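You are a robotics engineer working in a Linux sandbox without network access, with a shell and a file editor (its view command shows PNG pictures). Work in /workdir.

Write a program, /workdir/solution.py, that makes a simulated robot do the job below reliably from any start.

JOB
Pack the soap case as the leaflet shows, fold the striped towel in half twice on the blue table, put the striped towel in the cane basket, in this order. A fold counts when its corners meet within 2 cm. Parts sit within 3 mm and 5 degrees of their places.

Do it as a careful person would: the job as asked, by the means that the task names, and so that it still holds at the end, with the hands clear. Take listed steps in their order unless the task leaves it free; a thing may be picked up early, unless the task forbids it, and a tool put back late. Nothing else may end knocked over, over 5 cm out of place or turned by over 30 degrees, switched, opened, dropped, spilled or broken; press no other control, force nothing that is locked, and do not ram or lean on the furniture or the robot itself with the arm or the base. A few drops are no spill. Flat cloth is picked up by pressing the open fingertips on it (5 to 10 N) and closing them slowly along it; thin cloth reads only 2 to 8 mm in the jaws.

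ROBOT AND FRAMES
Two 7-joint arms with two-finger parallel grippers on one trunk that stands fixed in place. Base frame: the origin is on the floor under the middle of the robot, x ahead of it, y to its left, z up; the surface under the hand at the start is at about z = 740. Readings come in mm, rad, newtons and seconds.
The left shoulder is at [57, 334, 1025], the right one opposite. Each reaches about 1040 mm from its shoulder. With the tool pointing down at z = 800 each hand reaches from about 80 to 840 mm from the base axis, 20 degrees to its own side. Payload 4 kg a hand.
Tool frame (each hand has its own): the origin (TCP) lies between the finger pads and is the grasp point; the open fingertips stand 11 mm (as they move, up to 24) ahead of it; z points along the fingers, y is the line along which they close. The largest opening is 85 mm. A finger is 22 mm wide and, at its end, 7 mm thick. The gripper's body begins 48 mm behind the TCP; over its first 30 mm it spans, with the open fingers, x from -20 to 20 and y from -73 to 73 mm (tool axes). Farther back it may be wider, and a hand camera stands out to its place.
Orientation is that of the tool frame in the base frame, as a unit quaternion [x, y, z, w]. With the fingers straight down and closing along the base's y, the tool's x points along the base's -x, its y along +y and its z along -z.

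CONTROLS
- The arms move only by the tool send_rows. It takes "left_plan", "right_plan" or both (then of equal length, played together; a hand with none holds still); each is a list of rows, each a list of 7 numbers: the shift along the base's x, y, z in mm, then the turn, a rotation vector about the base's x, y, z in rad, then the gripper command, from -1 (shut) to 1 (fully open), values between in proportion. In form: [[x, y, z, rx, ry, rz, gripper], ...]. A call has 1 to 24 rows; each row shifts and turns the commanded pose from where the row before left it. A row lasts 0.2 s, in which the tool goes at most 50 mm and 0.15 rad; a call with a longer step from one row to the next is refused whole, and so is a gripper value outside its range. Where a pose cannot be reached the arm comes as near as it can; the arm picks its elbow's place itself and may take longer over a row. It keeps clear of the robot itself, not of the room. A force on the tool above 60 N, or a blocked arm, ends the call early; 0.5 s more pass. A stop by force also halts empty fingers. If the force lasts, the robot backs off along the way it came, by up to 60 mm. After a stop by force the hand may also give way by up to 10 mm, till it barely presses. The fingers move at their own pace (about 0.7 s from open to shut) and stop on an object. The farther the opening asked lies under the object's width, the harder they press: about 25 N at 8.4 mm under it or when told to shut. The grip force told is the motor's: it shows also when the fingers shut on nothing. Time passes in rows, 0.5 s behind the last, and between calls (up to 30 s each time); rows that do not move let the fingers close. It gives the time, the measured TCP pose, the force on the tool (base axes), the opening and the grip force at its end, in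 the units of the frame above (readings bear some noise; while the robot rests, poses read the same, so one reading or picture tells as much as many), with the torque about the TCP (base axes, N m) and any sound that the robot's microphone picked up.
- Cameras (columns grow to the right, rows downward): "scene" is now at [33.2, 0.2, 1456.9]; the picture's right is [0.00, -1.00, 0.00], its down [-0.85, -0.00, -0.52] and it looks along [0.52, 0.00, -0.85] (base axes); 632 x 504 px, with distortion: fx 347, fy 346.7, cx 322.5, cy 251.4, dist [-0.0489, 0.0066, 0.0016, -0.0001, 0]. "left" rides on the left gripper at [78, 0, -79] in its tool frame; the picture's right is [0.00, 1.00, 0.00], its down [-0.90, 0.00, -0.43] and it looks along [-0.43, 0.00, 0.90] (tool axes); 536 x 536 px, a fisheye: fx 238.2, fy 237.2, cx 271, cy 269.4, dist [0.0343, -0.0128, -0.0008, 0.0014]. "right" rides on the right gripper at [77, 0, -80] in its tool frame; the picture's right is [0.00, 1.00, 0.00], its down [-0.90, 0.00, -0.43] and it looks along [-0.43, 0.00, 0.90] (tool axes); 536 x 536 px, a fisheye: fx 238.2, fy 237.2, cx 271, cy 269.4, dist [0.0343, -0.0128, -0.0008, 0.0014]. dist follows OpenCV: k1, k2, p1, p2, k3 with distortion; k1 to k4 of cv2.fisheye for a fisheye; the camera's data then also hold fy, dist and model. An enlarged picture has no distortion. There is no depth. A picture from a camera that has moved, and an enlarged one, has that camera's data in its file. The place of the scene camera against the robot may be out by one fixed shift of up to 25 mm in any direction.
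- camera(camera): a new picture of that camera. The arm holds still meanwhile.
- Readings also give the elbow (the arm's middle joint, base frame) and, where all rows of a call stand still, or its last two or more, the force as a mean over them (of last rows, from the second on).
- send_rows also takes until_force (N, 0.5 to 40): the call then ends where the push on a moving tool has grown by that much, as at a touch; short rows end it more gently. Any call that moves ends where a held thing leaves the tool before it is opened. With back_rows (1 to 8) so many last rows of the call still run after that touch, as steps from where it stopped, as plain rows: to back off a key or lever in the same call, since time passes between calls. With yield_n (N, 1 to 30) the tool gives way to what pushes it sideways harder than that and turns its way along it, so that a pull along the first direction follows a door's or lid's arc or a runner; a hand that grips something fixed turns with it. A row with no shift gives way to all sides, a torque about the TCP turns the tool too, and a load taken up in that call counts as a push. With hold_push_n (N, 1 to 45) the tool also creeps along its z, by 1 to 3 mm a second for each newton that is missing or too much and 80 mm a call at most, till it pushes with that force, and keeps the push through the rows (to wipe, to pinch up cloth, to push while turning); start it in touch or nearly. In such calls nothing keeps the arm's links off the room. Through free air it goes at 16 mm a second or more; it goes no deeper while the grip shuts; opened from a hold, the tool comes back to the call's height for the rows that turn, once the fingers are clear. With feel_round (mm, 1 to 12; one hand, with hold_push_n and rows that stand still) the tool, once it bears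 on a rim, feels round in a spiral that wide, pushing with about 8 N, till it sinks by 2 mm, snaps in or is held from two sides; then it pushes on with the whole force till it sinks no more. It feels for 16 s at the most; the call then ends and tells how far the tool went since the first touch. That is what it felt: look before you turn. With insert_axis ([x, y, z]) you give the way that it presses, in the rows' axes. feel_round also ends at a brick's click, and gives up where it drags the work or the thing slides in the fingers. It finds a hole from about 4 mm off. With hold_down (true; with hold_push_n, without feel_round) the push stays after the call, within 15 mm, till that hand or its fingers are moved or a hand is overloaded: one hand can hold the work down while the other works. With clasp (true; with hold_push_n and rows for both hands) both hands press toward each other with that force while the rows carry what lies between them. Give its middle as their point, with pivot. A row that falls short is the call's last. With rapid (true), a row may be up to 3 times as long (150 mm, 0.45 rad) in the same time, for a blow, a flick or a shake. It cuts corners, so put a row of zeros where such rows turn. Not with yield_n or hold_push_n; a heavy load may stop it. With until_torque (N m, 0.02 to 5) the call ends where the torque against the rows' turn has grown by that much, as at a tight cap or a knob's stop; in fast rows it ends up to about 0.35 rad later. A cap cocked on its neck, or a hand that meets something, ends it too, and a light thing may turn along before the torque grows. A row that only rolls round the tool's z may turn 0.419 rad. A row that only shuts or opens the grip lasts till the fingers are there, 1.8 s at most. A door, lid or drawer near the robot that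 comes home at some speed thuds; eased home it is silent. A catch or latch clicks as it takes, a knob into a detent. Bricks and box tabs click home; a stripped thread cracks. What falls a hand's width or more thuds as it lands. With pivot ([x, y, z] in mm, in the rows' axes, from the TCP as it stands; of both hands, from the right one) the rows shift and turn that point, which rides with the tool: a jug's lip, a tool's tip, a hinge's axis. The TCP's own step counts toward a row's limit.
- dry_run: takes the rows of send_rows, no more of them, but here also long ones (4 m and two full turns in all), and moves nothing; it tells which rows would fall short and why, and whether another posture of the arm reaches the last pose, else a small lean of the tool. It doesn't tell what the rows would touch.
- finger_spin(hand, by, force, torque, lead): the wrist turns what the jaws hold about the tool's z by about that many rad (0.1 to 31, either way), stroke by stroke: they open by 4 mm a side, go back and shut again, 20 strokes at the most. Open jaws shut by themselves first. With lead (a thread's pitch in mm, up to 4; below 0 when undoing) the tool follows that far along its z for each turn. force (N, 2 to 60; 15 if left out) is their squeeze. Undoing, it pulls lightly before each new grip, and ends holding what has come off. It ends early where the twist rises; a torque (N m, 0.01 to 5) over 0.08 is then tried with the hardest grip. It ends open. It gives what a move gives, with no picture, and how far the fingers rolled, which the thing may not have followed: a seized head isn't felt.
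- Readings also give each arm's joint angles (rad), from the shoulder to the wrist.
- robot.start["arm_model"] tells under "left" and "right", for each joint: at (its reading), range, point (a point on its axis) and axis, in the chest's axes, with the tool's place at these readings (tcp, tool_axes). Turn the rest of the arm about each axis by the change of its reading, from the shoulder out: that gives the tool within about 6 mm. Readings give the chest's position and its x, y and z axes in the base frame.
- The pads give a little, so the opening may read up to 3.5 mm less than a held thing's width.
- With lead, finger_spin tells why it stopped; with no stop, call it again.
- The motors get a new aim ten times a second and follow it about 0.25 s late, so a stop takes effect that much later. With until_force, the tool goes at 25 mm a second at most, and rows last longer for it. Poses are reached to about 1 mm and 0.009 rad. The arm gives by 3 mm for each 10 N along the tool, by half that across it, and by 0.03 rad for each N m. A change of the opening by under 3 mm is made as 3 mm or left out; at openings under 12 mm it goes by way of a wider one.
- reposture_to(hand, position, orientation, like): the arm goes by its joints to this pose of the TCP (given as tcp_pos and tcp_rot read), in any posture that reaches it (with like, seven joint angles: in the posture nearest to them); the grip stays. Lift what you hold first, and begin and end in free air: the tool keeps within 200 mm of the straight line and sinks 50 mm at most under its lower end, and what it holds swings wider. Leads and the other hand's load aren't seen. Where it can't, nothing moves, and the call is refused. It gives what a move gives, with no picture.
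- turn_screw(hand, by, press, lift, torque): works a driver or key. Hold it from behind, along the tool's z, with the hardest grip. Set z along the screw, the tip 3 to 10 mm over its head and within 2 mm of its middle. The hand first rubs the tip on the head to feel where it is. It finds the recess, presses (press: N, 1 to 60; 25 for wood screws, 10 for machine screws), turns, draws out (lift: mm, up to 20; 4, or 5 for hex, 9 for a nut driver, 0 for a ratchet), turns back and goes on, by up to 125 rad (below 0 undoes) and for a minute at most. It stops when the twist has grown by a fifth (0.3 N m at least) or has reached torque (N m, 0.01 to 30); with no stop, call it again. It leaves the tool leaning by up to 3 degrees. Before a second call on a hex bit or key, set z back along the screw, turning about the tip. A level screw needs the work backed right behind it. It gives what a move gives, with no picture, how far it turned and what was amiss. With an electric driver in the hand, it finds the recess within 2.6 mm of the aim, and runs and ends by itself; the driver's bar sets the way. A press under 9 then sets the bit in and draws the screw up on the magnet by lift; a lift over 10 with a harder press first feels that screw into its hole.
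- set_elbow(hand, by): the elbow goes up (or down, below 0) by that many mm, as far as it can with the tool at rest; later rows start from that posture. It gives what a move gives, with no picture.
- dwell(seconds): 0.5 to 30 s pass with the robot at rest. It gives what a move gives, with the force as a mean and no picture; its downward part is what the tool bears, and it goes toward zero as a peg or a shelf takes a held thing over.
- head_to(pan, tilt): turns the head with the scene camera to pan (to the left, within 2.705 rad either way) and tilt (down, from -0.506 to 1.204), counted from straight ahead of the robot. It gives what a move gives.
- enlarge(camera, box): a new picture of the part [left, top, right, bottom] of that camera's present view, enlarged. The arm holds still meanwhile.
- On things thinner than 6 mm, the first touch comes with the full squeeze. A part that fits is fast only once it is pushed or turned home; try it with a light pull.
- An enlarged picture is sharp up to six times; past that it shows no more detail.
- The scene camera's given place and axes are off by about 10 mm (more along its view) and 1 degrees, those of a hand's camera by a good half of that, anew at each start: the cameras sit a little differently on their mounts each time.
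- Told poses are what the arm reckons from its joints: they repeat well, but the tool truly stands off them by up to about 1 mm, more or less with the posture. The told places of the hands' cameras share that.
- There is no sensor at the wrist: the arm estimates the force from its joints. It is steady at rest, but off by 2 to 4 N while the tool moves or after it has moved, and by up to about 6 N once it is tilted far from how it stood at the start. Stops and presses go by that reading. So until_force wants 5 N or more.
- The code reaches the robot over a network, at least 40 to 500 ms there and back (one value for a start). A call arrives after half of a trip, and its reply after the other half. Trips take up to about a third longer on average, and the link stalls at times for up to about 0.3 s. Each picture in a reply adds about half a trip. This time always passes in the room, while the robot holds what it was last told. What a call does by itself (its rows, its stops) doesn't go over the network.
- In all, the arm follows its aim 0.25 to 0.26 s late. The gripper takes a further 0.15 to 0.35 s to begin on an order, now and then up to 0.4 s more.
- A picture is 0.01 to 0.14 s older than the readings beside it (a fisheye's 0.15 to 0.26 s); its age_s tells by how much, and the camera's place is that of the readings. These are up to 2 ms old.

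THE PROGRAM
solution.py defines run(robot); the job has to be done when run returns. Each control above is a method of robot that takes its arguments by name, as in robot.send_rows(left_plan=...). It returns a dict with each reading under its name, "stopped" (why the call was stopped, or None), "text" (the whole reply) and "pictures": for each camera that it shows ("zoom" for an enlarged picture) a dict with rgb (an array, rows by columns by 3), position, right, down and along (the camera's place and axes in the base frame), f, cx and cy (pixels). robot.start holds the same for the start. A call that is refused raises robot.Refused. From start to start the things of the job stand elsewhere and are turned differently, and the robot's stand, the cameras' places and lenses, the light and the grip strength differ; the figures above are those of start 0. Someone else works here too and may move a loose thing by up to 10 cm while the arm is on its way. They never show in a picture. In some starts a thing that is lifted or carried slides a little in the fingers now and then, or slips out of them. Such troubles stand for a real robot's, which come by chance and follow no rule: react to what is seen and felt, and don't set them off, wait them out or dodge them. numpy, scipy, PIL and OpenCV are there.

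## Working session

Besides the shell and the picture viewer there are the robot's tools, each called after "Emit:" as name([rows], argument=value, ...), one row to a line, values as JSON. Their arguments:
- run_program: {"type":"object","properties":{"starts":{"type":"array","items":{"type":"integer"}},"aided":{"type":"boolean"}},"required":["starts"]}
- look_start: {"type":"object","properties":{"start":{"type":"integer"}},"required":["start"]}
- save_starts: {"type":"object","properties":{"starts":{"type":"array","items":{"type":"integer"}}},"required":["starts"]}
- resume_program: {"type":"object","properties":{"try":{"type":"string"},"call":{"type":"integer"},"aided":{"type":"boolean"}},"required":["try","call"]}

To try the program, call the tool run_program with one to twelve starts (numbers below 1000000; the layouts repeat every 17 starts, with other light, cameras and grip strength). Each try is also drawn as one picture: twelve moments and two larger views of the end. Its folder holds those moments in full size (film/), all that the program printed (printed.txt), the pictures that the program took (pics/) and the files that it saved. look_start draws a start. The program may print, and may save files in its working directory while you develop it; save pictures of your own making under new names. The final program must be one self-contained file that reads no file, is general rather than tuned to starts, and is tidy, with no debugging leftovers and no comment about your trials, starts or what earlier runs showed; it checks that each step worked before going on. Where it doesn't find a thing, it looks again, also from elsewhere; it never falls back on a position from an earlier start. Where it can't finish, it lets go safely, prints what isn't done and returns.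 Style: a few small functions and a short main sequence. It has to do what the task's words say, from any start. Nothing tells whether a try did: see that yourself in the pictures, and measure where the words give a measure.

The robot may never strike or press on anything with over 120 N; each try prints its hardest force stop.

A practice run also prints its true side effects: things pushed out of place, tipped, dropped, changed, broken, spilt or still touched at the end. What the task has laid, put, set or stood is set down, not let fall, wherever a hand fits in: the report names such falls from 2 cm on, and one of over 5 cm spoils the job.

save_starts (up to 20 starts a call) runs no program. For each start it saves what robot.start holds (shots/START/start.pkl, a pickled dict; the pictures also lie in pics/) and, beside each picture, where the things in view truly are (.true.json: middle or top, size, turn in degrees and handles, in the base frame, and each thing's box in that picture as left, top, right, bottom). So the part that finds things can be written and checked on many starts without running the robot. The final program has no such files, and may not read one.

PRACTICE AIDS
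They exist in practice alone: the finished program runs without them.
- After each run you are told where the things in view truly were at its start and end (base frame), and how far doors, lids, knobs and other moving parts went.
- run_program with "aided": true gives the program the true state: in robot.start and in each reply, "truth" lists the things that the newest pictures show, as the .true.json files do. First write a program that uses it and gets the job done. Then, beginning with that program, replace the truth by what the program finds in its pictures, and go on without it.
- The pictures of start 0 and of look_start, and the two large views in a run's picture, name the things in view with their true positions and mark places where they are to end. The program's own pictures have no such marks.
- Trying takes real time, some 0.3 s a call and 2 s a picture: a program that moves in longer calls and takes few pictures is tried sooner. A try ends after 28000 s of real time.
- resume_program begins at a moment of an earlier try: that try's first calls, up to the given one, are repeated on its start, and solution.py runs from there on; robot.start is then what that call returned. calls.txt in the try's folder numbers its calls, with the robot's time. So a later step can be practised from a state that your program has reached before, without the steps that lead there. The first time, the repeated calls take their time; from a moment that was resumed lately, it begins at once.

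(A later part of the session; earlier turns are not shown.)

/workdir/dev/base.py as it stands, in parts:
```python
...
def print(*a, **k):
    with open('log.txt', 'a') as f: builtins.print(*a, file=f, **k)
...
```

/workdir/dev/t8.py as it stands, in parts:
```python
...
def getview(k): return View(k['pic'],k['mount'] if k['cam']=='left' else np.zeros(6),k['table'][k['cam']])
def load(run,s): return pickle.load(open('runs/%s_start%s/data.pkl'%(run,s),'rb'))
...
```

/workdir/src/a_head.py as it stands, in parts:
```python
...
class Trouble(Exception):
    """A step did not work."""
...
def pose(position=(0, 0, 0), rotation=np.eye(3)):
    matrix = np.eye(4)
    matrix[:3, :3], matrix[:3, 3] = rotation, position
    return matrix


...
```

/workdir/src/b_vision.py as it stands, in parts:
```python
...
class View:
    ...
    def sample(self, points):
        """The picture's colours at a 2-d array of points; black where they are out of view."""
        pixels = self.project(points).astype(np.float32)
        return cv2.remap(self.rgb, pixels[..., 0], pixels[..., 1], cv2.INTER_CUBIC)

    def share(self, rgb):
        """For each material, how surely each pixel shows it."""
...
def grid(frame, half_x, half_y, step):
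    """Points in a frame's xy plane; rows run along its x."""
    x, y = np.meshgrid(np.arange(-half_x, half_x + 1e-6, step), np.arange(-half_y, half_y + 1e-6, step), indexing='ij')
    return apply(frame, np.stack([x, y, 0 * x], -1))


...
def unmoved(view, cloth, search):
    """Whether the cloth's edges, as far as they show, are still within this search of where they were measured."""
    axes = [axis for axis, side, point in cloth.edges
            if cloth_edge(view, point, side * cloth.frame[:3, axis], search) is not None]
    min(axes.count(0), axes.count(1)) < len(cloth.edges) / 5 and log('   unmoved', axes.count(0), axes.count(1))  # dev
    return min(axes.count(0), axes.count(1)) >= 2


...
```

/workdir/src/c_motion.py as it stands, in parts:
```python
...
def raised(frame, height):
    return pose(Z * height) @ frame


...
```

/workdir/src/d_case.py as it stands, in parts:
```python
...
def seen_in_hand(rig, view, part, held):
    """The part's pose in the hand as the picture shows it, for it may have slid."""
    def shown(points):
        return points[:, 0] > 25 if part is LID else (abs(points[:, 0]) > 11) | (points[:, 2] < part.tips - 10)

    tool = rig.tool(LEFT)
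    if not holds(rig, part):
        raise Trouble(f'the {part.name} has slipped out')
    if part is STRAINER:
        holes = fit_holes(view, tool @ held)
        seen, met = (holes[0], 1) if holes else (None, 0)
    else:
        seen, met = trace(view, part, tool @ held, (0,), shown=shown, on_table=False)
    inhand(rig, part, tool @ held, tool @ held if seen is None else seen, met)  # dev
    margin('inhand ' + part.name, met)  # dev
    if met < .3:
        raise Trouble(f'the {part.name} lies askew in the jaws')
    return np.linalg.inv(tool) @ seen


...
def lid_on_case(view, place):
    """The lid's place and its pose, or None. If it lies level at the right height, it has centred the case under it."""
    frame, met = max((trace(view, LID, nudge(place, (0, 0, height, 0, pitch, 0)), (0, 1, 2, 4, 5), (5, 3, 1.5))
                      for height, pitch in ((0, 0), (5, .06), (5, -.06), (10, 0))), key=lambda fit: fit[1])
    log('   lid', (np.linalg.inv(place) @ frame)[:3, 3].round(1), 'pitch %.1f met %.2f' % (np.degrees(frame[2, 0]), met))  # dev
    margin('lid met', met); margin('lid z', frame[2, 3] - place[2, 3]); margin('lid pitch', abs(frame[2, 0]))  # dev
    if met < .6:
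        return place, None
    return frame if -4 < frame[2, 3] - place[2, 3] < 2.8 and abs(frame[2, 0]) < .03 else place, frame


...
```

```bash
cd /workdir && cat src/e_cloth.py src/f_towel.py src/z_main.py
```

```text
# ---------------------------------------------------------------- handling cloth

def fingertips(point, height, rotation):
    """The tool pose that has the shut fingertips this high above a point of the table."""
    return pose(at(point, height) - rotation[:, 2] * 24, rotation)


def press(rig, plans):
    """Play rows while the hands press down. Cloth that springs out of the jaws ends a call; go on from there."""
    while next(iter(plans.values())):
        stop = rig.play(plans, hold_push_n=7)
        if not stop:
            return
        if 'left the tool' not in stop:
            raise Trouble('the fingers met something on the towel')
        done = int(re.search(r'row (\d+)', stop).group(1))
        plans = {hand: rows[done:] for hand, rows in plans.items()}


def work_jaws(rig, hands, openings):
    """Take the jaws through these openings while they press down."""
    plans = {hand: [] for hand in hands}
    for opening, hand in product(openings, hands):
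        rig.asked[hand] = opening
        plans[hand].append(rig.row(hand))
    press(rig, plans)


def check_unmoved(rig, hand, cloth, search=12):
    if not unmoved(rig.look(hand), cloth, search):
        raise Trouble('the towel has moved')


def gather(rig, grips, opening):
    """Press the open fingers on the cloth and close them slowly."""
    rig.move({hand: [raised(grip, 10)] for hand, grip in grips.items()})
    work_jaws(rig, grips, [opening] * 8)
    work_jaws(rig, grips, [*np.linspace(opening, 15, round(opening / 6 - 1.5))[1:], 0, 0, 0, 0])
    for _ in range(3):
        if min(rig.state[hand + '_grip_force'] for hand in grips) > 14:
            break
        rig.play({hand: [rig.row(hand, Z)] + [rig.row(hand)] * 4 for hand in grips})
    log('   pinch', *[(rig.opening(h), rig.state[h + '_grip_force']) for h in grips])  # dev


def pinch(rig, cloth, grips, opening):
    """Take hold of the cloth with both hands. A hand that misses tries again a little nearer to the other one."""
    rig.asked.update({hand: opening for hand in HANDS})
    rig.move({hand: [raised(grips[hand], CLEAR)] for hand in HANDS}, settle=2)
    check_unmoved(rig, LEFT, cloth)
    empty, leftward = HANDS, flat((grips[LEFT] - grips[RIGHT])[:3, 3])
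    for _ in range(3):
        gather(rig, {hand: grips[hand] for hand in empty}, opening)
        empty = [hand for hand in HANDS if not holding(rig, [hand])]
        if not empty:
            return
        rig.move({hand: [raised(grips[hand], 25)] for hand in empty})
        rig.jaws(opening, *empty)
        grips.update({hand: pose(-leftward * SIDE[hand] * 3) @ grips[hand] for hand in empty})
    raise Trouble('the fingers did not get hold of the towel')


def holding(rig, hands):
    return all(rig.opening(hand) > 1.7 for hand in hands)


def check_held(rig, hands):
    if not holding(rig, hands):
        raise Trouble('the towel has slipped out')


def set_down(rig):
    """Lower what shut jaws may still hold till it is borne, and let go of it."""
    tools = {hand: rig.tool(hand) for hand in HANDS if not rig.asked[hand]}
    if tools:
        drop = min(tool[2, 3] for tool in tools.values()) - TABLE - 30
        onto_table = X * max(0, 450 - min(tool[0, 3] for tool in tools.values())) * (drop > CLEAR)
        paths = {hand: [pose(onto_table) @ tool, pose(onto_table - Z * drop) @ tool] for hand, tool in tools.items()}
        rig.play(rig.plan(paths, 20, 0), until_force=8)
        rig.jaws(min(85, max(map(rig.opening, tools)) + 35), *tools)
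    for hand in HANDS:
        rig.rise(hand, 150)


def crease(point, yaw, height=0.0, tilt=0.0):
    """The frame of a held crease: y runs along it, x is the way it is laid; tilt makes the fingertips trail."""
    return pose(at(point, height), turn(Z * yaw) @ lean(-X, tilt))


def carry(rig, grips, start, frames, **options):
    """Take the hands, which hold the cloth at grips, along with a frame that goes from start through frames."""
    rig.move({hand: [frame @ np.linalg.inv(start) @ grip for frame in frames] for hand, grip in grips.items()},
             **{'step': 20, **options})


def hands_off(rig, grips, start, point, yaw, tilt):
    """Open the jaws round the crease that they have brought to this point, and lift them off it."""
    rig.jaws(38, *grips, rows=4)
    carry(rig, grips, start, [crease(point + turn(Z * yaw) @ X * 20, yaw, 30, tilt), crease(point, yaw, 150)], step=25)

# ---------------------------------------------------------------- the towel

TOWEL_POINTS = ((560, -50), (480, 120), (520, -200), (680, 50))
BASKET_POINTS = ((600, -430), (500, -520), (700, -300), (520, -250))
SLANT = -.24  # of the towel after its first fold; the far forearm then passes the near wrist
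COVER = 4  # how far the left fingers reach onto the lower hem for the second fold
OVERHANG = 40  # how far the folded towel is pushed out over the table's edge to be taken by its faces
PITCH = .65  # of the fingers that shut on it, below level
FOUR_LAYERS = 3.4  # the least opening that they read then


def park(rig, hand):
    rig.rise(hand, 150)
    rig.go(hand, pose((460, 360 * SIDE[hand], 1020), down(SIDE[hand] * 2.2)), settle=0)


def view_of(rig, hand, point, height):
    rig.rise(hand, 150)
    rig.go(hand, camera_over(point, height, SIDE[hand] * (np.pi if hand == LEFT else np.pi / 2)), settle=2)
    return rig.look(hand)


def table_edge(rig):
    """How far ahead of the robot the table begins."""
    for x in (470, 380, 600):
        view = view_of(rig, LEFT, (x, 0), 330)
        points = grid(standing((x, 0), 0), 200, 150, 2)
        shown = cv2.blur(view.share(view.sample(points))['table'], (5, 5)) > .5
        first = shown.argmax(0)
        margin('table edge', np.mean((first > 0) & (abs(first - np.median(first)) < 6)))  # dev
        if np.mean((first > 0) & (abs(first - np.median(first)) < 6)) > .5:
            return points[int(np.median(first)), 0, 0]
    raise Trouble("the table's edge is not to be seen")


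def find_cloth(rig, shape, expected):
    """Measure the towel and make sure that it has this shape. Gives it and the picture it came from."""
    park(rig, RIGHT)
    problem = 'is not to be seen'
    for point in (expected, *TOWEL_POINTS):
        for aside in ASIDE[:5]:
            view = view_of(rig, LEFT, at(point) + X * 25 + aside, 320 if shape is TOWEL else 260)
            frame = spot(view, shape, at(point), 220)
            if frame is None:
                break
            cloth, moved, point = fit_cloth(view, shape, frame), apart(frame, pose(at(point))), frame[:3, 3]
            seen(rig, shape, frame, cloth)  # dev
            cloth and (margin('size ' + shape.name, abs(cloth.size - (shape.length, shape.width)).max()), margin('edges ' + shape.name, len(cloth.edges)))  # dev
            if cloth and np.any(abs(cloth.size - (shape.length, shape.width)) > 22):
                problem = f'measures {cloth.size[0]:.0f} by {cloth.size[1]:.0f} mm'
            elif cloth and moved < 40:
                return cloth, view
    raise Trouble(f'the {shape.name} {problem}')


def edge_middle(view, cloth, axis, side):
    """Where the cloth ends in the middle of one of its sides."""
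    way = side * cloth.frame[:3, axis]
    point = cloth.frame[:3, 3] + way * cloth.size[axis] / 2 + Z * 2
    edge = cloth_edge(view, point, way)
    return point if edge is None else edge


def first_fold(rig, cloth, view, edge):
    """Lift the towel by the middles of its short sides, so that it hangs doubled, and lay it down near the edge."""
    yaw = heading(cloth.frame[:, 0])
    points = {hand: edge_middle(view, cloth, 1, SIDE[hand]) - cloth.frame[:3, 1] * 10 * SIDE[hand] for hand in HANDS}
    grips = {hand: fingertips(points[hand], 0, down(yaw + SIDE[hand] * np.pi / 2)) for hand in HANDS}
    pinch(rig, cloth, grips, 50)
    start, way = crease(sum(points.values()) / 2, yaw), turn(Z * SLANT) @ X
    hem = at((edge + 78, np.clip(start[1, 3] + 18, -140, 25)))
    rig.move({hand: [raised(rig.tool(hand), 30)] for hand in HANDS}, step=15, settle=0)
    carry(rig, grips, start, [raised(start, 137), crease(hem - way * 55, SLANT, 137, .25)], settle=3)
    check_held(rig, grips)
    carry(rig, grips, start, [crease(hem + way * far, SLANT, height, tilt) for far, height, tilt
                              in ((-55, 132, .25), (-30, 118, .25), (0, 100, .25), (120, 9, .12))])
    hands_off(rig, grips, start, hem + way * 120, SLANT, .12)
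    return hem + way * 70


def second_grips(view, cloth):
    """Where the hands take the middle stripe: the right one on the crease, the left one on the lower layer's hem,
    which lies bare there by a few mm."""
    across, along = cloth.frame[:3, 0], cloth.frame[:3, 1]
    hem, fold = edge_middle(view, cloth, 0, -1), edge_middle(view, cloth, 0, 1)
    stripes = stripe_near(view, hem + across * 5, along), stripe_near(view, fold - across * 8, along)
    if any(stripe is None for stripe in stripes):
        raise Trouble("the towel's middle stripe does not show")
    hems = [cloth_edge(view, stripes[0] + along * 27 * side, -across, 15) for side in (1, -1)]
    if any(point is None for point in hems):
        raise Trouble("the towel's hem does not show")
    tips = hems[0] + across * (COVER + 3), hems[1] + across * COVER
    points = {LEFT: sum(tips) / 2 - across * 11 + along * 2, RIGHT: stripes[1]}
    rotations = {LEFT: lean(across, -.02) @ down(heading(tips[0] - tips[1]) + np.pi / 2),
                 RIGHT: lean(-across, .25) @ down(heading(across) - np.pi)}
    return points, {hand: fingertips(points[hand], 0, rotations[hand]) for hand in HANDS}


def draw_over_edge(rig, grips, start, goal):
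    """Lower the hanging towel in front of the table and draw it onto the top, which evens out its ends.

    Meanwhile the left fingers trail and the right ones stay a little higher, so that the layers do not fan out."""
    paths = {LEFT: [], RIGHT: []}
    for far, height, tilt, trail in ((-75, 205, 0, .32), (-75, 130, 0, .32), (135, 100, .15, .17), (190, 11, .15, 0)):
        carried = crease(goal + X * far, 0, height, tilt) @ np.linalg.inv(start)
        tips = apply(carried @ grips[LEFT], Z * 24)
        paths[LEFT].append(pose(tips, lean(-X, trail)) @ pose(-tips) @ carried @ grips[LEFT])
        paths[RIGHT].append(raised(carried @ grips[RIGHT], 14 * (trail > 0)))
    rig.move(paths, step=20, settle=3)
    hands_off(rig, grips, start, goal + X * 190, 0, .15)


def second_fold(rig, cloth, view, edge):
    """Lift the folded towel by its middle, turning it by a quarter while its ends still drag, and lay it down doubled."""
    across, yaw = cloth.frame[:3, 0], heading(cloth.frame[:, 1])
    points, grips = second_grips(view, cloth)
    beside = {hand: at(points[hand] + Y * 130 * SIDE[hand], 140) for hand in HANDS}
    rig.move({hand: [pose(beside[hand], down(2.4 * SIDE[hand])), pose(beside[hand], grips[hand][:3, :3])] for hand in HANDS},
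             settle=0)
    pinch(rig, cloth, grips, 48)
    grips[RIGHT] = pose(across * 4) @ grips[RIGHT]
    start = crease(sum(points.values()) / 2, yaw)
    origin, goal = start[:3, 3], at((edge + 48, max(cloth.frame[1, 3], .8 * (edge - 427))))
    rig.move({hand: [raised(rig.tool(hand), 30)] for hand in HANDS}, step=15, settle=0)
    carry(rig, grips, start, [crease(origin + (goal - origin) * share, yaw * (1 - share), height) for share, height
                              in ((.15, 50), (.35, 80), (.6, 115), (.85, 155), (1, 205))], settle=4)
    state(rig, 'hang')  # dev
    check_held(rig, grips)
    draw_over_edge(rig, grips, start, goal)
    return goal + X * 105


def with_towel(rig, shape, expected, step):
    """Measure the towel and do a step with it; start again as long as the towel keeps its shape."""
    for _ in range(4):
        cloth, view = find_cloth(rig, shape, expected)
        try:
            return step(cloth, view)
        except Trouble as trouble:
            print(f'Trying again: {trouble}.')
            log('TROUBLE', trouble)  # dev
            set_down(rig)
            expected = cloth.frame[:3, 3]
    raise Trouble(f'the {shape.name} could not be picked up')


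def fold_towel(rig, edge):
    """Fold the towel twice, near this edge of the table. Gives the place where it then lies."""
    place = with_towel(rig, TOWEL, TOWEL_POINTS[0], lambda cloth, view: first_fold(rig, cloth, view, edge))
    rel(rig, 'fold1', SLANT)  # dev
    place = with_towel(rig, STRIP, place, lambda cloth, view: second_fold(rig, cloth, view, edge))
    rel(rig, 'fold2')  # dev
    return find_cloth(rig, PACKET, place)[0].frame[:3, 3]


# ---------------------------------------------------------------- the basket

def find_basket(rig, expected):
    """The basket's pose and the picture it came from."""
    for point in (expected, *BASKET_POINTS):
        for _ in range(3):
            view = view_of(rig, RIGHT, point, 300)
            frame = spot(view, BASKET, at(point), 220)
            if frame is None:
                break
            point = frame[:3, 3]
            seen(rig, BASKET, frame, None)  # dev
            if apart(frame, view.frame) < 80:
                return frame, view
    raise Trouble('the basket is not to be seen')


def slide(rig, point, goal, cloth=None):
    """Press on the towel at this point with the left fingers and push it along the table."""
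    grip, count = fingertips(point, 0, down(np.pi)), int(np.linalg.norm(goal - point) / 10) + 1
    rig.asked[LEFT] = 20
    rig.move({LEFT: [raised(grip, CLEAR)]}, settle=2)
    if cloth:
        check_unmoved(rig, LEFT, cloth, 20)
    rig.move({LEFT: [raised(grip, 14)]})
    press(rig, {LEFT: [rig.row(LEFT)] * 6 + [rig.row(LEFT, (goal - point) / count)] * count + [rig.row(LEFT)] * 2})
    rig.rise(LEFT)


def fit_overhanging(rig, middle, size):
    """Measure the folded towel by its hem and its closed end, since its open end hangs over the table's edge."""
    view = view_of(rig, LEFT, middle + X * 35, 260)
    hem = [cloth_edge(view, at(middle + X * x + Y * size[1] / 2, 5), Y, 30) for x in (-25, 60)]
    if all(point is not None for point in hem):
        frame = standing(hem[1], heading(hem[1] - hem[0]), 5)
        end = [cloth_edge(view, apply(frame, (size[0] / 2 - 60, y, 0)), frame[:3, 0], 35) for y in (-20, -45)]
        if all(point is not None for point in end):
            length = np.mean(np.subtract(end, hem[1]) @ frame[:3, 0])
            edges = [(0, 1, point) for point in end] + [(1, 1, point) for point in hem]
            return Cloth(frame @ pose((length - size[0] / 2, -size[1] / 2, -5)), size, edges)
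    raise Trouble('the towel did not slide to its place')


def grip_point(cloth):
    """The point of the folded towel's open end, beside its four corners, by which it is carried."""
    return apply(cloth.frame, (-cloth.size[0] / 2, cloth.size[1] / 2 - 32, 0))


def push_out(rig, cloth, edge):
    """Slide the folded towel till its open end stands out over the table's edge. Gives it as it then lies."""
    lead = np.array([OVERHANG + 20 - cloth.size[0] / 2, 5, 0])
    for _ in range(3):
        point = apply(cloth.frame, lead)
        goal = at((edge + 20, np.clip(point[1], -70, 60)))
        slide(rig, point, goal, cloth)
        cloth = fit_overhanging(rig, goal - lead, cloth.size)
        log('   overhang %.0f turned %.2f' % (edge - grip_point(cloth)[0], heading(cloth.frame[:, 0])))  # dev
        margin('overhang', edge - grip_point(cloth)[0])  # dev
        if edge - grip_point(cloth)[0] > OVERHANG - 11:
            return cloth
    raise Trouble('the towel does not slide')


def push_back(rig, expected, edge):
    """Slide the folded towel wholly onto the table again, if it lies at the edge."""
    park(rig, RIGHT)
    frame = spot(view_of(rig, LEFT, expected, 300), PACKET, at(expected), 220)
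    if frame is not None and frame[0, 3] - edge < PACKET.length / 2 + 15:
        slide(rig, frame[:3, 3] + X * 45, frame[:3, 3] + X * 125)


def take_packet(rig, cloth, edge):
    """Bring one finger under the end that stands out, shut the jaws on its faces and lift till the towel hangs."""
    def pitched(pitch):
        return lean(X, np.pi / 2 - pitch) @ down(-np.pi / 2)

    def lower_tip(x, height, opening=85):
        return pose(at((edge + x, y), height), pitched(PITCH)) @ pose((0, opening / 2, -tips_ahead(opening)))

    y, rig.asked[RIGHT] = grip_point(cloth)[1], 85
    rig.go(RIGHT, pose(at((edge + 60, y), 140), down(-np.pi / 2)), settle=2)
    check_unmoved(rig, RIGHT, cloth, 28)
    rig.move({RIGHT: [lower_tip(*step) for step in ((-40, 60), (-60, 20), (-60, -42))]}, step=30, settle=0)
    rig.move({RIGHT: [lower_tip(*step) for step in ((-7, -44), (-8, -28), (-14, -12), (-7, 3))]}, step=12)
    rows = []
    for opening in range(75, 10, -10):
        rig.asked[RIGHT] = opening
        rows.append(rig.row(RIGHT, (lower_tip(0, 0, opening) - lower_tip(0, 0, opening + 10))[:3, 3]))
    rig.play({RIGHT: rows})
    rig.jaws(0, RIGHT, rows=4)
    S(rig, X, 'shut')  # dev
    margin('four', rig.opening(RIGHT))  # dev
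    if rig.opening(RIGHT) < FOUR_LAYERS:
        rig.jaws(40, RIGHT)
        rig.go(RIGHT, pose((-40, 0, 20)) @ rig.tool(RIGHT), step=15)
        raise Trouble('the fingers did not get all four layers')
    rig.move({RIGHT: [fingertips((edge + x, y), height, pitched(pitch)) for x, height, pitch
                      in ((5, 45, PITCH), (45, 115, 1.1), (100, 175, 1.4), (115, 260, np.pi / 2))]}, step=20, settle=2)
    S(rig, X, 'hang')  # dev


def lay_in_basket(rig, basket):
    """Lower the hanging towel into the basket's far end, lay it toward the near one and draw the fingers off it."""
    def over(x, y, height, tilt=0.0):
        rotation = lean(basket[:3, 0], tilt) @ down(heading(basket[:, 0]) - np.pi / 2)
        return in_reach(RIGHT, fingertips(apply(basket, (x, y, 0)), height, rotation))

    for _ in range(3):
        rig.move({RIGHT: [over(100, 16, 260)]}, step=25, settle=3)
        seen_at = spot(rig.look(RIGHT), BASKET, basket[:3, 3], 130)
        spot.score < .9 and log('   basket again', round(spot.score, 2), None if seen_at is None else (seen_at - basket)[:2, 3].round())  # dev
        if seen_at is None or apart(seen_at, basket) < 20:
            break
        basket = seen_at
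    check_held(rig, [RIGHT])
    rig.move({RIGHT: [over(*step) for step in ((100, 16, 180), (80, 18, 145), (40, 23, 105, .15), (-20, 35, 58, .3),
                                               (-58, 38, 22, .3))]}, step=20)
    S(rig, basket[:3, 0], 'dn')  # dev
    rig.jaws(45, RIGHT, rows=4)
    rig.move({RIGHT: [over(-84, 38, 30, .3), over(-94, 38, 60, .3), over(-55, 38, 130)]}, step=12)
    S(rig, basket[:3, 0], 'END', basket)  # dev
    return basket


def towel_inside(view, basket):
    """Whether the basket holds the folded towel, with no part of it over the rim."""
    points = grid(np.eye(4), BASKET.length / 2 + 20, BASKET.width / 2 + 20, 2)
    share = view.share(view.sample(apply(raised(basket, 8), points)))
    cloth = cv2.erode(np.uint8(cv2.blur(share['cloth'] - share['cane'], (7, 7)) > .2), np.ones((9, 9)), borderValue=0)
    patches = cv2.connectedComponents(cloth)[1]
    cloth = patches == np.argmax(np.bincount(patches.ravel(), minlength=2)[1:]) + 1
    inside = np.all(abs(points[..., :2]) < (BASKET.length / 2, BASKET.width / 2), -1)
    log('   inside', round(np.sum(cloth & inside) * 4 / (PACKET.length * PACKET.width), 2), np.sum(cloth & ~inside))  # dev
    margin('inside', np.sum(cloth & inside) * 4 / (PACKET.length * PACKET.width)); margin('outside', np.sum(cloth & ~inside))  # dev
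    return np.sum(cloth & inside) * 4 > .4 * PACKET.length * PACKET.width and np.sum(cloth & ~inside) < 40


def stow_towel(rig, place, edge):
    """Put the folded towel, which lies at this place, in the basket."""
    def carry_over(cloth, view):
        S(rig, X, 'f2')  # dev
        try:
            cloth = push_out(rig, cloth, edge)
            park(rig, LEFT)
            S(rig, X, 'drag', None, edge)  # dev
            take_packet(rig, cloth, edge)
        except Trouble:
            set_down(rig)
            push_back(rig, cloth.frame[:3, 3], edge)
            raise
        return lay_in_basket(rig, basket)

    basket, _ = find_basket(rig, BASKET_POINTS[0])
    basket = with_towel(rig, PACKET, place, carry_over)
    if not towel_inside(view_of(rig, RIGHT, basket[:3, 3], 300), basket):
        raise Trouble('the towel does not lie wholly in the basket')
# ---------------------------------------------------------------- the job

def withdraw(rig):
    """Set down whatever is still held and take both hands away from the work."""
    for step in (set_down, lambda r: park(r, LEFT), lambda r: park(r, RIGHT)):
        try:
            step(rig)
        except (Trouble, rig.robot.Refused) as trouble:
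            print(f'While withdrawing: {trouble}.')


def run(robot):
    rig = Rig(robot)
    left_to_do = ['pack the soap case', 'fold the towel twice', 'put the towel in the basket']
    try:
        rig.ready(RIGHT, (420, -380, 1040))
        rig.ready(LEFT, (520, 340, 1040))
        pack_case(rig)
        left_to_do.pop(0)
        edge = table_edge(rig)
        place = fold_towel(rig, edge)
        left_to_do.pop(0)
        stow_towel(rig, place, edge)
        print('The job is done.')
    except (Trouble, robot.Refused) as trouble:
        print(f'Stopped: {trouble}. Not done: {", ".join(left_to_do)}.')
        log('STOPPED', trouble)  # dev
    withdraw(rig)
```

```bash
cd /workdir && cat dev/mg.py; ls; ls tries 2>/dev/null | tail -5; python3 dev/mg.py 069 | head -70; grep -rh "askew" --include=printed.txt . | sort | uniq -c
```

```text
import sys,glob,collections,numpy as np
D=collections.defaultdict(list)
for r in sys.argv[1:]:
    for f in glob.glob('/workdir/runs/%s_start*/margins.txt'%r):
        for l in open(f): n,v=l.split('\t'); D[n.strip()].append((float(v),f.split('start')[-1].split('/')[0]))
for n in sorted(D):
    a=sorted(D[n]); v=np.array([x[0] for x in a]); print('%-26s n%d min %.2f(%s) 5%% %.2f med %.2f 95%% %.2f max %.2f(%s)'%(n,len(v),*a[0],*np.percentile(v,(5,50,95)),*a[-1]))
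dev
my
pics
runs
shots
solution.py
src
start0
case met                   n75 min 0.61(5734) 5% 0.68 med 0.91 95% 1.00 max 1.00(5735)
edge inside                n2535 min 0.16(5735) 5% 0.43 med 0.49 95% 0.50 max 0.50(5735)
edge step                  n2535 min -0.02(5732) 5% 0.16 med 0.47 95% 0.53 max 0.59(5730)
edges towel                n20 min 16.00(5724) 5% 16.00 med 16.00 95% 16.00 max 16.00(5735)
edges towel folded once    n12 min 15.00(5726) 5% 15.55 med 16.00 95% 16.00 max 16.00(5735)
edges towel folded twice   n24 min 16.00(5724) 5% 16.00 med 16.00 95% 16.00 max 16.00(5735)
four                       n12 min 4.00(5725) 5% 4.00 med 4.35 95% 4.49 max 4.60(5733)
incase henna pot           n15 min 1.86(5733) 5% 1.87 med 1.93 95% 1.95 max 1.95(5734)
incase laurel soap         n14 min 1.76(5726) 5% 1.76 med 1.92 95% 1.95 max 1.95(5735)
incase pumice stone        n15 min 1.53(5733) 5% 1.56 med 1.63 95% 1.75 max 1.77(5732)
incase rose soap           n14 min 1.69(5734) 5% 1.81 med 1.95 95% 1.96 max 1.97(5735)
inhand henna pot           n12 min 0.61(5729) 5% 0.61 med 0.67 95% 0.86 max 0.97(5730)
inhand laurel soap         n12 min 0.37(5725) 5% 0.48 med 0.84 95% 0.92 max 0.94(5724)
inhand lid                 n13 min 0.25(5728) 5% 0.34 med 0.68 95% 0.97 max 0.98(5726)
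inhand pumice stone        n12 min 0.45(5727) 5% 0.45 med 0.71 95% 0.91 max 0.93(5724)
inhand rose soap           n12 min 0.41(5735) 5% 0.45 med 0.68 95% 0.82 max 0.82(5730)
inhand strainer            n12 min 1.00(5724) 5% 1.00 med 1.00 95% 1.00 max 1.00(5735)
inside                     n12 min 0.71(5734) 5% 0.71 med 0.76 95% 0.79 max 0.79(5730)
lid met                    n14 min 0.50(5730) 5% 0.52 med 0.88 95% 1.00 max 1.00(5725)
lid pitch                  n14 min 0.00(5729) 5% 0.00 med 0.00 95% 0.05 max 0.13(5728)
lid z                      n14 min -1.58(5730) 5% -1.15 med -0.48 95% 6.88 max 10.78(5730)
measure henna pot          n14 min 0.51(5734) 5% 0.56 med 0.69 95% 0.83 max 0.89(5731)
measure laurel soap        n16 min 0.69(5724) 5% 0.82 med 0.98 95% 1.00 max 1.00(5735)
measure lid                n16 min 0.38(5728) 5% 0.38 med 0.84 95% 0.90 max 0.98(5729)
measure pumice stone       n14 min 0.51(5725) 5% 0.55 med 0.70 95% 0.85 max 0.86(5726)
measure rose soap          n14 min 0.78(5725) 5% 0.89 med 1.00 95% 1.00 max 1.00(5734)
measure soap case          n70 min 0.76(5729) 5% 0.90 med 0.99 95% 1.00 max 1.00(5735)
measure strainer           n49 min 0.46(5729) 5% 0.48 med 0.75 95% 0.99 max 1.00(5724)
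misplaced henna pot        n15 min 0.00(5732) 5% 0.12 med 0.24 95% 0.60 max 0.60(5729)
misplaced laurel soap      n14 min 0.06(5734) 5% 0.07 med 0.23 95% 1.19 max 2.36(5725)
misplaced lid              n12 min 0.00(5727) 5% 0.00 med 0.00 95% 0.00 max 0.00(5726)
misplaced pumice stone     n15 min 0.00(5729) 5% 0.00 med 0.33 95% 0.93 max 1.17(5725)
misplaced rose soap        n14 min 0.05(5726) 5% 0.11 med 0.25 95% 0.57 max 0.57(5724)
misplaced strainer         n12 min 0.02(5729) 5% 0.03 med 0.07 95% 0.14 max 0.17(5725)
mount                      n12 min 0.08(5726) 5% 0.08 med 0.11 95% 0.13 max 0.13(5731)
outside                    n12 min 0.00(5724) 5% 0.00 med 0.00 95% 0.00 max 0.00(5735)
overhang                   n12 min 33.69(5724) 5% 33.74 med 36.16 95% 37.42 max 37.44(5725)
rim                        n12 min 8.59(5728) 5% 9.18 med 9.82 95% 10.00 max 10.04(5730)
size towel                 n20 min 0.39(5729) 5% 0.55 med 0.89 95% 4.22 max 11.96(5734)
size towel folded once     n12 min 0.30(5733) 5% 0.42 med 0.82 95% 2.14 max 2.93(5734)
size towel folded twice    n24 min 0.28(5732) 5% 0.46 med 1.92 95% 3.08 max 3.43(5733)
spot basket                n28 min 1.04(5732) 5% 1.11 med 1.20 95% 1.32 max 1.32(5726)
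spot henna pot             n42 min 0.75(5725) 5% 0.86 med 1.10 95% 1.24 max 1.27(5731)
spot laurel soap           n51 min 0.92(5727) 5% 0.92 med 1.24 95% 1.39 max 1.40(5733)
spot lid                   n51 min 0.92(5734) 5% 1.05 med 1.25 95% 1.33 max 1.35(5730)
spot pumice stone          n48 min 0.77(5727) 5% 0.79 med 1.14 95% 1.24 max 1.29(5733)
spot rose soap             n49 min 0.77(5734) 5% 0.90 med 1.22 95% 1.39 max 1.41(5726)
spot soap case             n105 min 0.96(5733) 5% 1.02 med 1.17 95% 1.25 max 1.28(5728)
spot strainer              n84 min 0.76(5727) 5% 0.79 med 1.24 95% 1.30 max 1.31(5731)
spot towel                 n20 min 1.06(5734) 5% 1.11 med 1.23 95% 1.27 max 1.27(5730)
spot towel folded once     n12 min 1.06(5734) 5% 1.11 med 1.21 95% 1.23 max 1.24(5729)
spot towel folded twice    n24 min 1.08(5734) 5% 1.11 med 1.27 95% 1.33 max 1.34(5727)
stripe                     n24 min 0.06(5726) 5% 0.07 med 0.08 95% 0.09 max 0.09(5735)
sunk                       n12 min -10.04(5730) 5% -10.00 med -9.74 95% -9.24 max -8.89(5728)
table edge                 n12 min 0.87(5730) 5% 0.94 med 1.00 95% 1.00 max 1.00(5735)
under lid apart            n14 min 0.15(5728) 5% 0.17 med 0.56 95% 1.17 max 1.30(5728)
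under lid met              n14 min 0.92(5734) 5% 0.92 med 1.00 95% 1.00 max 1.00(5735)
      1 Trying again: the lid lies askew in the jaws.
```

```bash
cd /workdir && cat dev/t8.py; cat dev/devtools.py | head -80; ls runs/069_start5730 | head -20; grep -n "lid" runs/069_start5730/printed.txt runs/069_start5728/printed.txt
```

```text
import pickle,glob,sys,time
exec(open('src/a_head.py').read()); exec(open('src/b_vision.py').read()); log=print; margin=lambda *a: None
def getview(k): return View(k['pic'],k['mount'] if k['cam']=='left' else np.zeros(6),k['table'][k['cam']])
def load(run,s): return pickle.load(open('runs/%s_start%s/data.pkl'%(run,s),'rb'))
def top(v,c,hx,hy,s=1,z=2): return v.sample(grid(standing(c,0,z),hx,hy,s))[::-1,::-1]
def mark(im,c,hx,hy,s,p,col=(0,255,0)): cv2.circle(im,(int((hy-(p[1]-c[1]))/s),int((hx-(p[0]-c[0]))/s)),2,col,-1)
def save(ims,name,cols):
    h=max(i.shape[0] for i in ims); w=max(i.shape[1] for i in ims); ims=[np.pad(np.clip(i,0,255).astype(np.uint8),((0,h-i.shape[0]),(0,w-i.shape[1]),(0,0))) for i in ims]
    while len(ims)%cols: ims.append(ims[0]*0)
    cv2.imwrite('my/'+name,np.vstack([np.hstack(ims[i:i+cols]) for i in range(0,len(ims),cols)])[...,::-1])
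import json
def pics(run,s):
    out=[]
    for f in sorted(glob.glob('runs/%s_start%s/pics/*.png'%(run,s))):
        p=json.load(open(f[:-3]+'json')); p['rgb']=cv2.imread(f)[...,::-1].copy(); p['name']=f.split('/')[-1][:-4]; out.append(p)
    return out
def offline_mount(P):
    "mount and table colour from the first pictures of an unaided try"
    L=[p for p in P if p['name'].endswith('left') and not p['name'].startswith('000')]; table=View(L[0]).table; S=[]
    for p in L[1:6]:
        v=View(p,np.zeros(6),table)
        if v.frame[2,3]>TABLE+260: continue
        f=measure(v,STRAINER,at(v.frame[:3,3]),130); h=f is not None and strainer_holes(v,f)
        if h: S.append((v,*h))
        if len(S)==3: break
    return fit_mount(S)[0],table
# ---- dev tools
import os, pickle, traceback
START = int(os.getcwd().split('start')[-1].split('_')[0]) if '_start' in os.getcwd() else 0
KEPT = []; TRUE = {}
NAMES = {'soap case': 'copper soap case', 'lid': 'copper case lid', 'strainer': 'soap strainer'}
def log(*a):
    with open('log.txt', 'a') as f: print(*a, file=f)
def keep(rig, camera, picture):
    import inspect
    KEPT.append(dict(tag='/'.join(f.function for f in inspect.stack()[2:5]), cam=camera, pic=picture, tool={h: rig.tool(h) for h in HANDS}, mount=rig.mount[LEFT], table=dict(rig.table), time=rig.state['time'], opening=rig.opening(LEFT), truth=dict(TRUE), notes=[]))
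def sound(rig):
    return [l for l in rig.state['text'].split('\n') if 'sound' in l.lower() or 'click' in l.lower() or 'thud' in l.lower()]
def note(rig, tag, part, frame, before=None):
    KEPT[-1]['notes'].append((tag, part.name, frame))
    t = TRUE.get(NAMES.get(part.name, part.name)); s = ''
    if t: s += ' true%s' % (frame[:2, 3] - t['centre'][:2]).round(1)
    if before is not None: s += ' moved%s %.2f' % ((frame - before)[:2, 3].round(1), np.degrees(wrap(heading(frame[:, 0]) - heading(before[:, 0]), np.pi)))
    log('%.0f' % rig.state['time'], tag, part.name, s)
def report(rig, part, place, frame):
    c, t = TRUE.get('copper soap case'), TRUE.get(NAMES.get(part.name, part.name)); s = ''
    if c and t: s = 'true %s foot %d yaw %d tilt %d' % ((turn(-Z * heading(place[:, 0])) @ (np.array(t['centre']) - c['centre']))[:2].round(1), t['foot_top_z'][0], (t['yaw'] - c['yaw'] + 90) % 180 - 90, t['tilt'])
    log('   =>', part.name, None if frame is None else (np.linalg.inv(place) @ frame)[:3, 3].round(1), frame is not None and round(misplaced(place, frame), 2), s)
def inhand(rig, part, want, seen, met):
    d = np.linalg.inv(want) @ seen; t = TRUE.get(NAMES.get(part.name, part.name)); s = ''
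    KEPT[-1]['notes'].append(('inhand', part.name, want))
    if t: s = 'true %s tilt %d' % ((apply(np.linalg.inv(want), t['centre']) - Z * t['size'][2] / 2).round(1), t['tilt'])
    log('   in hand', d[:3, 3].round(1), np.degrees(Rotation.from_matrix(d[:3, :3]).as_rotvec()).round(1), round(met, 2), s)
def why(rig, paths):
    rows = rig.plan({h: p[-1:] for h, p in paths.items()}, 45, 0)
    log('  WHY', rig.robot.dry_run(**{h + '_plan': r[:24] for h, r in rows.items()})['text'][:330].replace('\n', ' '))
    for h in paths: log('     ', h, np.round(rig.state[h + '_tcp_pos']), paths[h][-1][:3, 3].round(), np.round(rig.state[h + '_joint angles'], 2))
class Spy:
    def __init__(self, robot): self.r = robot; self.start = robot.start; self.Refused = robot.Refused
    def __getattr__(self, name):
        def call(**kw):
            r = getattr(self.r, name)(**kw)
            if name in ('camera', 'enlarge'): TRUE.update({t['name']: t for t in r.get('truth') or []})
            return r
        return call
def dev_run(robot, main):
    TRUE.update({t['name']: t for t in robot.start.get('truth') or []})
    try: main(Spy(robot))
    except Exception: log(' '.join(re.findall(r', in (\w+)', traceback.format_exc())), traceback.format_exc()[-90:].split('\n')[-2])
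    robot.head_to(pan=2.6, tilt=-.4)
    pickle.dump(KEPT, open('data.pkl', 'wb'))
def margin(name, value):
    with open('margins.txt', 'a') as f: print(name, '\t', float(value), file=f)
calls.txt
data.pkl
film
film.png
log.txt
margins.txt
pics
printed.txt
solution.py
runs/069_start5730/printed.txt:2:Trying again: the lid has slipped out.
runs/069_start5728/printed.txt:1:Trying again: the lid lies askew in the jaws.
```

```bash
cd /workdir && cat > dev/t30.py <<'E'
exec(open('dev/t8.py').read())
exec(open('src/c_motion.py').read()); exec(open('src/d_case.py').read())
log=lambda *a:None
for d in sorted(glob.glob('runs/069_start*')):
    s=d.split('start')[-1]; K=load('069',s); case=None
    for k in K:
        for n in k['notes']:
            if n[0]=='case': case=n[2]
        if k['tag'].startswith('inspect') and case is not None:
            v=getview(k)
            place=case@pose((0,0,22))
            sh=v.share(v.sample(grid(raised(place,35),75,26,2)))
            own=np.maximum(sh['copper']+sh['gold'],sh['glare']).mean()
            print(s,'%.0f'%k['time'],'%.2f'%own,end=' | ')
    print()
E
python3 dev/t30.py
```

```text
5724 58 0.34 | 5724 82 0.17 | 5724 96 0.17 | 5724 121 0.26 | 5724 135 0.27 | 5724 157 0.20 | 5724 184 0.20 | 5724 208 0.18 | 5724 234 0.96 | 
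5725 70 0.32 | 5725 94 0.23 | 5725 109 0.22 | 5725 134 0.30 | 5725 160 0.23 | 5725 174 0.21 | 5725 204 0.12 | 5725 230 0.28 | 5725 258 0.95 | 
5726 67 0.23 | 5726 87 0.16 | 5726 112 0.16 | 5726 137 0.21 | 5726 161 0.15 | 5726 185 0.13 | 5726 211 0.94 | 
5727 63 0.24 | 5727 83 0.14 | 5727 105 0.16 | 5727 128 0.24 | 5727 150 0.18 | 5727 210 0.15 | 5727 236 0.83 | 
5728 67 0.24 | 5728 91 0.14 | 5728 113 0.24 | 5728 136 0.18 | 5728 159 0.16 | 5728 183 0.23 | 5728 218 0.95 | 
5729 64 0.23 | 5729 86 0.15 | 5729 111 0.23 | 5729 133 0.15 | 5729 155 0.14 | 5729 167 0.15 | 5729 192 0.95 | 
5730 55 0.76 | 5730 79 0.27 | 5730 108 0.09 | 5730 129 0.22 | 5730 152 0.16 | 5730 175 0.15 | 5730 188 0.16 | 5730 207 0.20 | 5730 232 0.90 | 
5731 65 0.22 | 5731 88 0.13 | 5731 111 0.19 | 5731 133 0.14 | 5731 156 0.13 | 5731 182 0.94 | 
5732 66 0.30 | 5732 89 0.15 | 5732 115 0.29 | 5732 138 0.21 | 5732 151 0.21 | 5732 174 0.17 | 5732 200 0.93 | 
5733 71 0.21 | 5733 100 0.18 | 5733 127 0.17 | 5733 157 0.17 | 5733 187 0.18 | 5733 218 0.96 | 
5734 68 0.46 | 5734 97 0.12 | 5734 128 0.43 | 5734 144 0.37 | 5734 174 0.46 | 5734 190 0.52 | 5734 238 0.50 | 5734 254 0.60 | 5734 287 0.94 | 
5735 54 0.33 | 5735 77 0.14 | 5735 99 0.23 | 5735 120 0.17 | 5735 141 0.13 | 5735 165 0.94 | 
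```

```bash
cd /workdir && cat > dev/t30.py <<'E'
exec(open('dev/t8.py').read())
exec(open('src/c_motion.py').read()); exec(open('src/d_case.py').read())
log=lambda *a:None
for r in ('050','057','058','060'):
  out=[]
  for d in sorted(glob.glob('runs/%s_start*'%r)):
    s=d.split('start')[-1]
    try: K=load(r,s)
    except Exception: continue
    case=None; last=None
    for k in K:
        for n in k['notes']:
            if n[0]=='case': case=n[2]
        if k['tag'].startswith('inspect') and case is not None: last=k,case
    if last:
        k,case=last; v=getview(k); place=case@pose((0,0,22))
        sh=v.share(v.sample(grid(raised(place,35),75,26,2)))
        out.append('%s %.2f'%(s,np.maximum(sh['copper']+sh['gold'],sh['glare']).mean()))
  print(r,' | '.join(out))
E
python3 dev/t30.py
```

```text
050 3060 0.93 | 3061 0.94 | 3062 0.94 | 3063 0.92 | 3064 0.96 | 3065 0.95 | 3066 0.49 | 3067 0.95 | 3068 0.91 | 3069 0.95 | 3070 0.94 | 3071 0.95
057 3876 0.92 | 3894 0.96 | 3912 0.92 | 3930 0.96 | 3948 0.90 | 3966 0.93 | 3984 0.94 | 4002 0.78 | 4020 0.95 | 4038 0.96 | 4056 0.95 | 4074 0.92
058 4092 0.93 | 4110 0.95 | 4128 0.94 | 4146 0.94 | 4164 0.94 | 4165 0.92 | 4186 0.95 | 4206 0.95 | 4225 0.95 | 4244 0.90 | 4255 0.90 | 4273 0.89
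060 4488 0.90 | 4489 0.91 | 4490 0.90 | 4491 0.94 | 4492 0.96 | 4493 0.91 | 4494 0.94 | 4495 0.95 | 4496 0.93 | 4497 0.94 | 4498 0.94 | 4499 0.92
```

```bash
cd /workdir && python3 - <<'E'
import re
p='src/d_case.py'; s=open(p).read()
s=s.replace("    if met < .3:\n        raise Trouble(f'the {part.name} lies askew","    if met < .2:\n        raise Trouble(f'the {part.name} lies askew")
s=s.replace("""    if met < .6:
        return place, None
""","""    share = view.share(view.sample(grid(raised(place, 35), 75, 26, 2)))
    if met < .6 or np.maximum(share['copper'] + share['gold'], share['glare']).mean() < .62:
        return place, None
""")
open(p,'w').write(s)
p='src/b_vision.py'; s=open(p).read()
s=s.replace('"""Whether the cloth\'s edges, as far as they show, are still within this search of where they were measured."""','"""Whether the cloth\'s edges, as far as they show, are still within search mm of where they were measured."""')
s=s.rstrip('\n')+'\n\n\n'
open(p,'w').write(s)
for p in ('src/a_head.py','src/c_motion.py','src/d_case.py','src/e_cloth.py','src/f_towel.py'):
    s=open(p).read().rstrip('\n')+'\n\n\n'; open(p,'w').write(s)
E
dev/final.sh; grep -n -B3 "^# ----" solution.py | head -60; grep -n "dev\|log(\|margin(" solution.py; awk 'length>135' solution.py | wc -l; cp solution.py dev/final_070.py
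```

```text
python3.13: No module named pyflakes
 1324  8402 62558 solution.py
20-    """A step did not work."""
21-
22-
23:# ---------------------------------------------------------------- geometry
--
83-            for point in outline(length - 2 * inset, width - 2 * inset, height, max(radius - inset, 0))]
84-
85-
86:# ---------------------------------------------------------------- the things
--
114-COLOUR_SPREAD = (.2, .08)
115-
116-
117:# ---------------------------------------------------------------- seeing
--
399-    return point + way * (offsets[0] + index[0] / 2) if height[0] > .028 else None
400-
401-
402:# ---------------------------------------------------------------- moving
--
543-    return pose(at(point, height) - down(yaw) @ CAMERA, down(yaw))
544-
545-
546:# ---------------------------------------------------------------- the soap case
--
902-        pack(rig, known, part, where)
903-
904-
905:# ---------------------------------------------------------------- handling cloth
--
1002-    carry(rig, grips, start, [crease(point + turn(Z * yaw) @ X * 20, yaw, 30, tilt), crease(point, yaw, 150)], step=25)
1003-
1004-
1005:# ---------------------------------------------------------------- the towel
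--
1150-    return find_cloth(rig, PACKET, place)[0].frame[:3, 3]
1151-
1152-
1153:# ---------------------------------------------------------------- the basket
--
1295-        raise Trouble('the towel does not lie wholly in the basket')
1296-
1297-
1298:# ---------------------------------------------------------------- the job
124:    r, g, b = np.moveaxis(np.log(np.maximum(rgb, 0) + 8), -1, 0)
304:        steps = gaussian_filter1d(np.log((inner.clip(0) + 8) / (outer.clip(0) + 8)), 3, axis=1, mode='wrap')
314:        patch = np.log(np.maximum(view.sample(apply(frame, hole + offsets)).mean(-1), 0) + 8)
0
```

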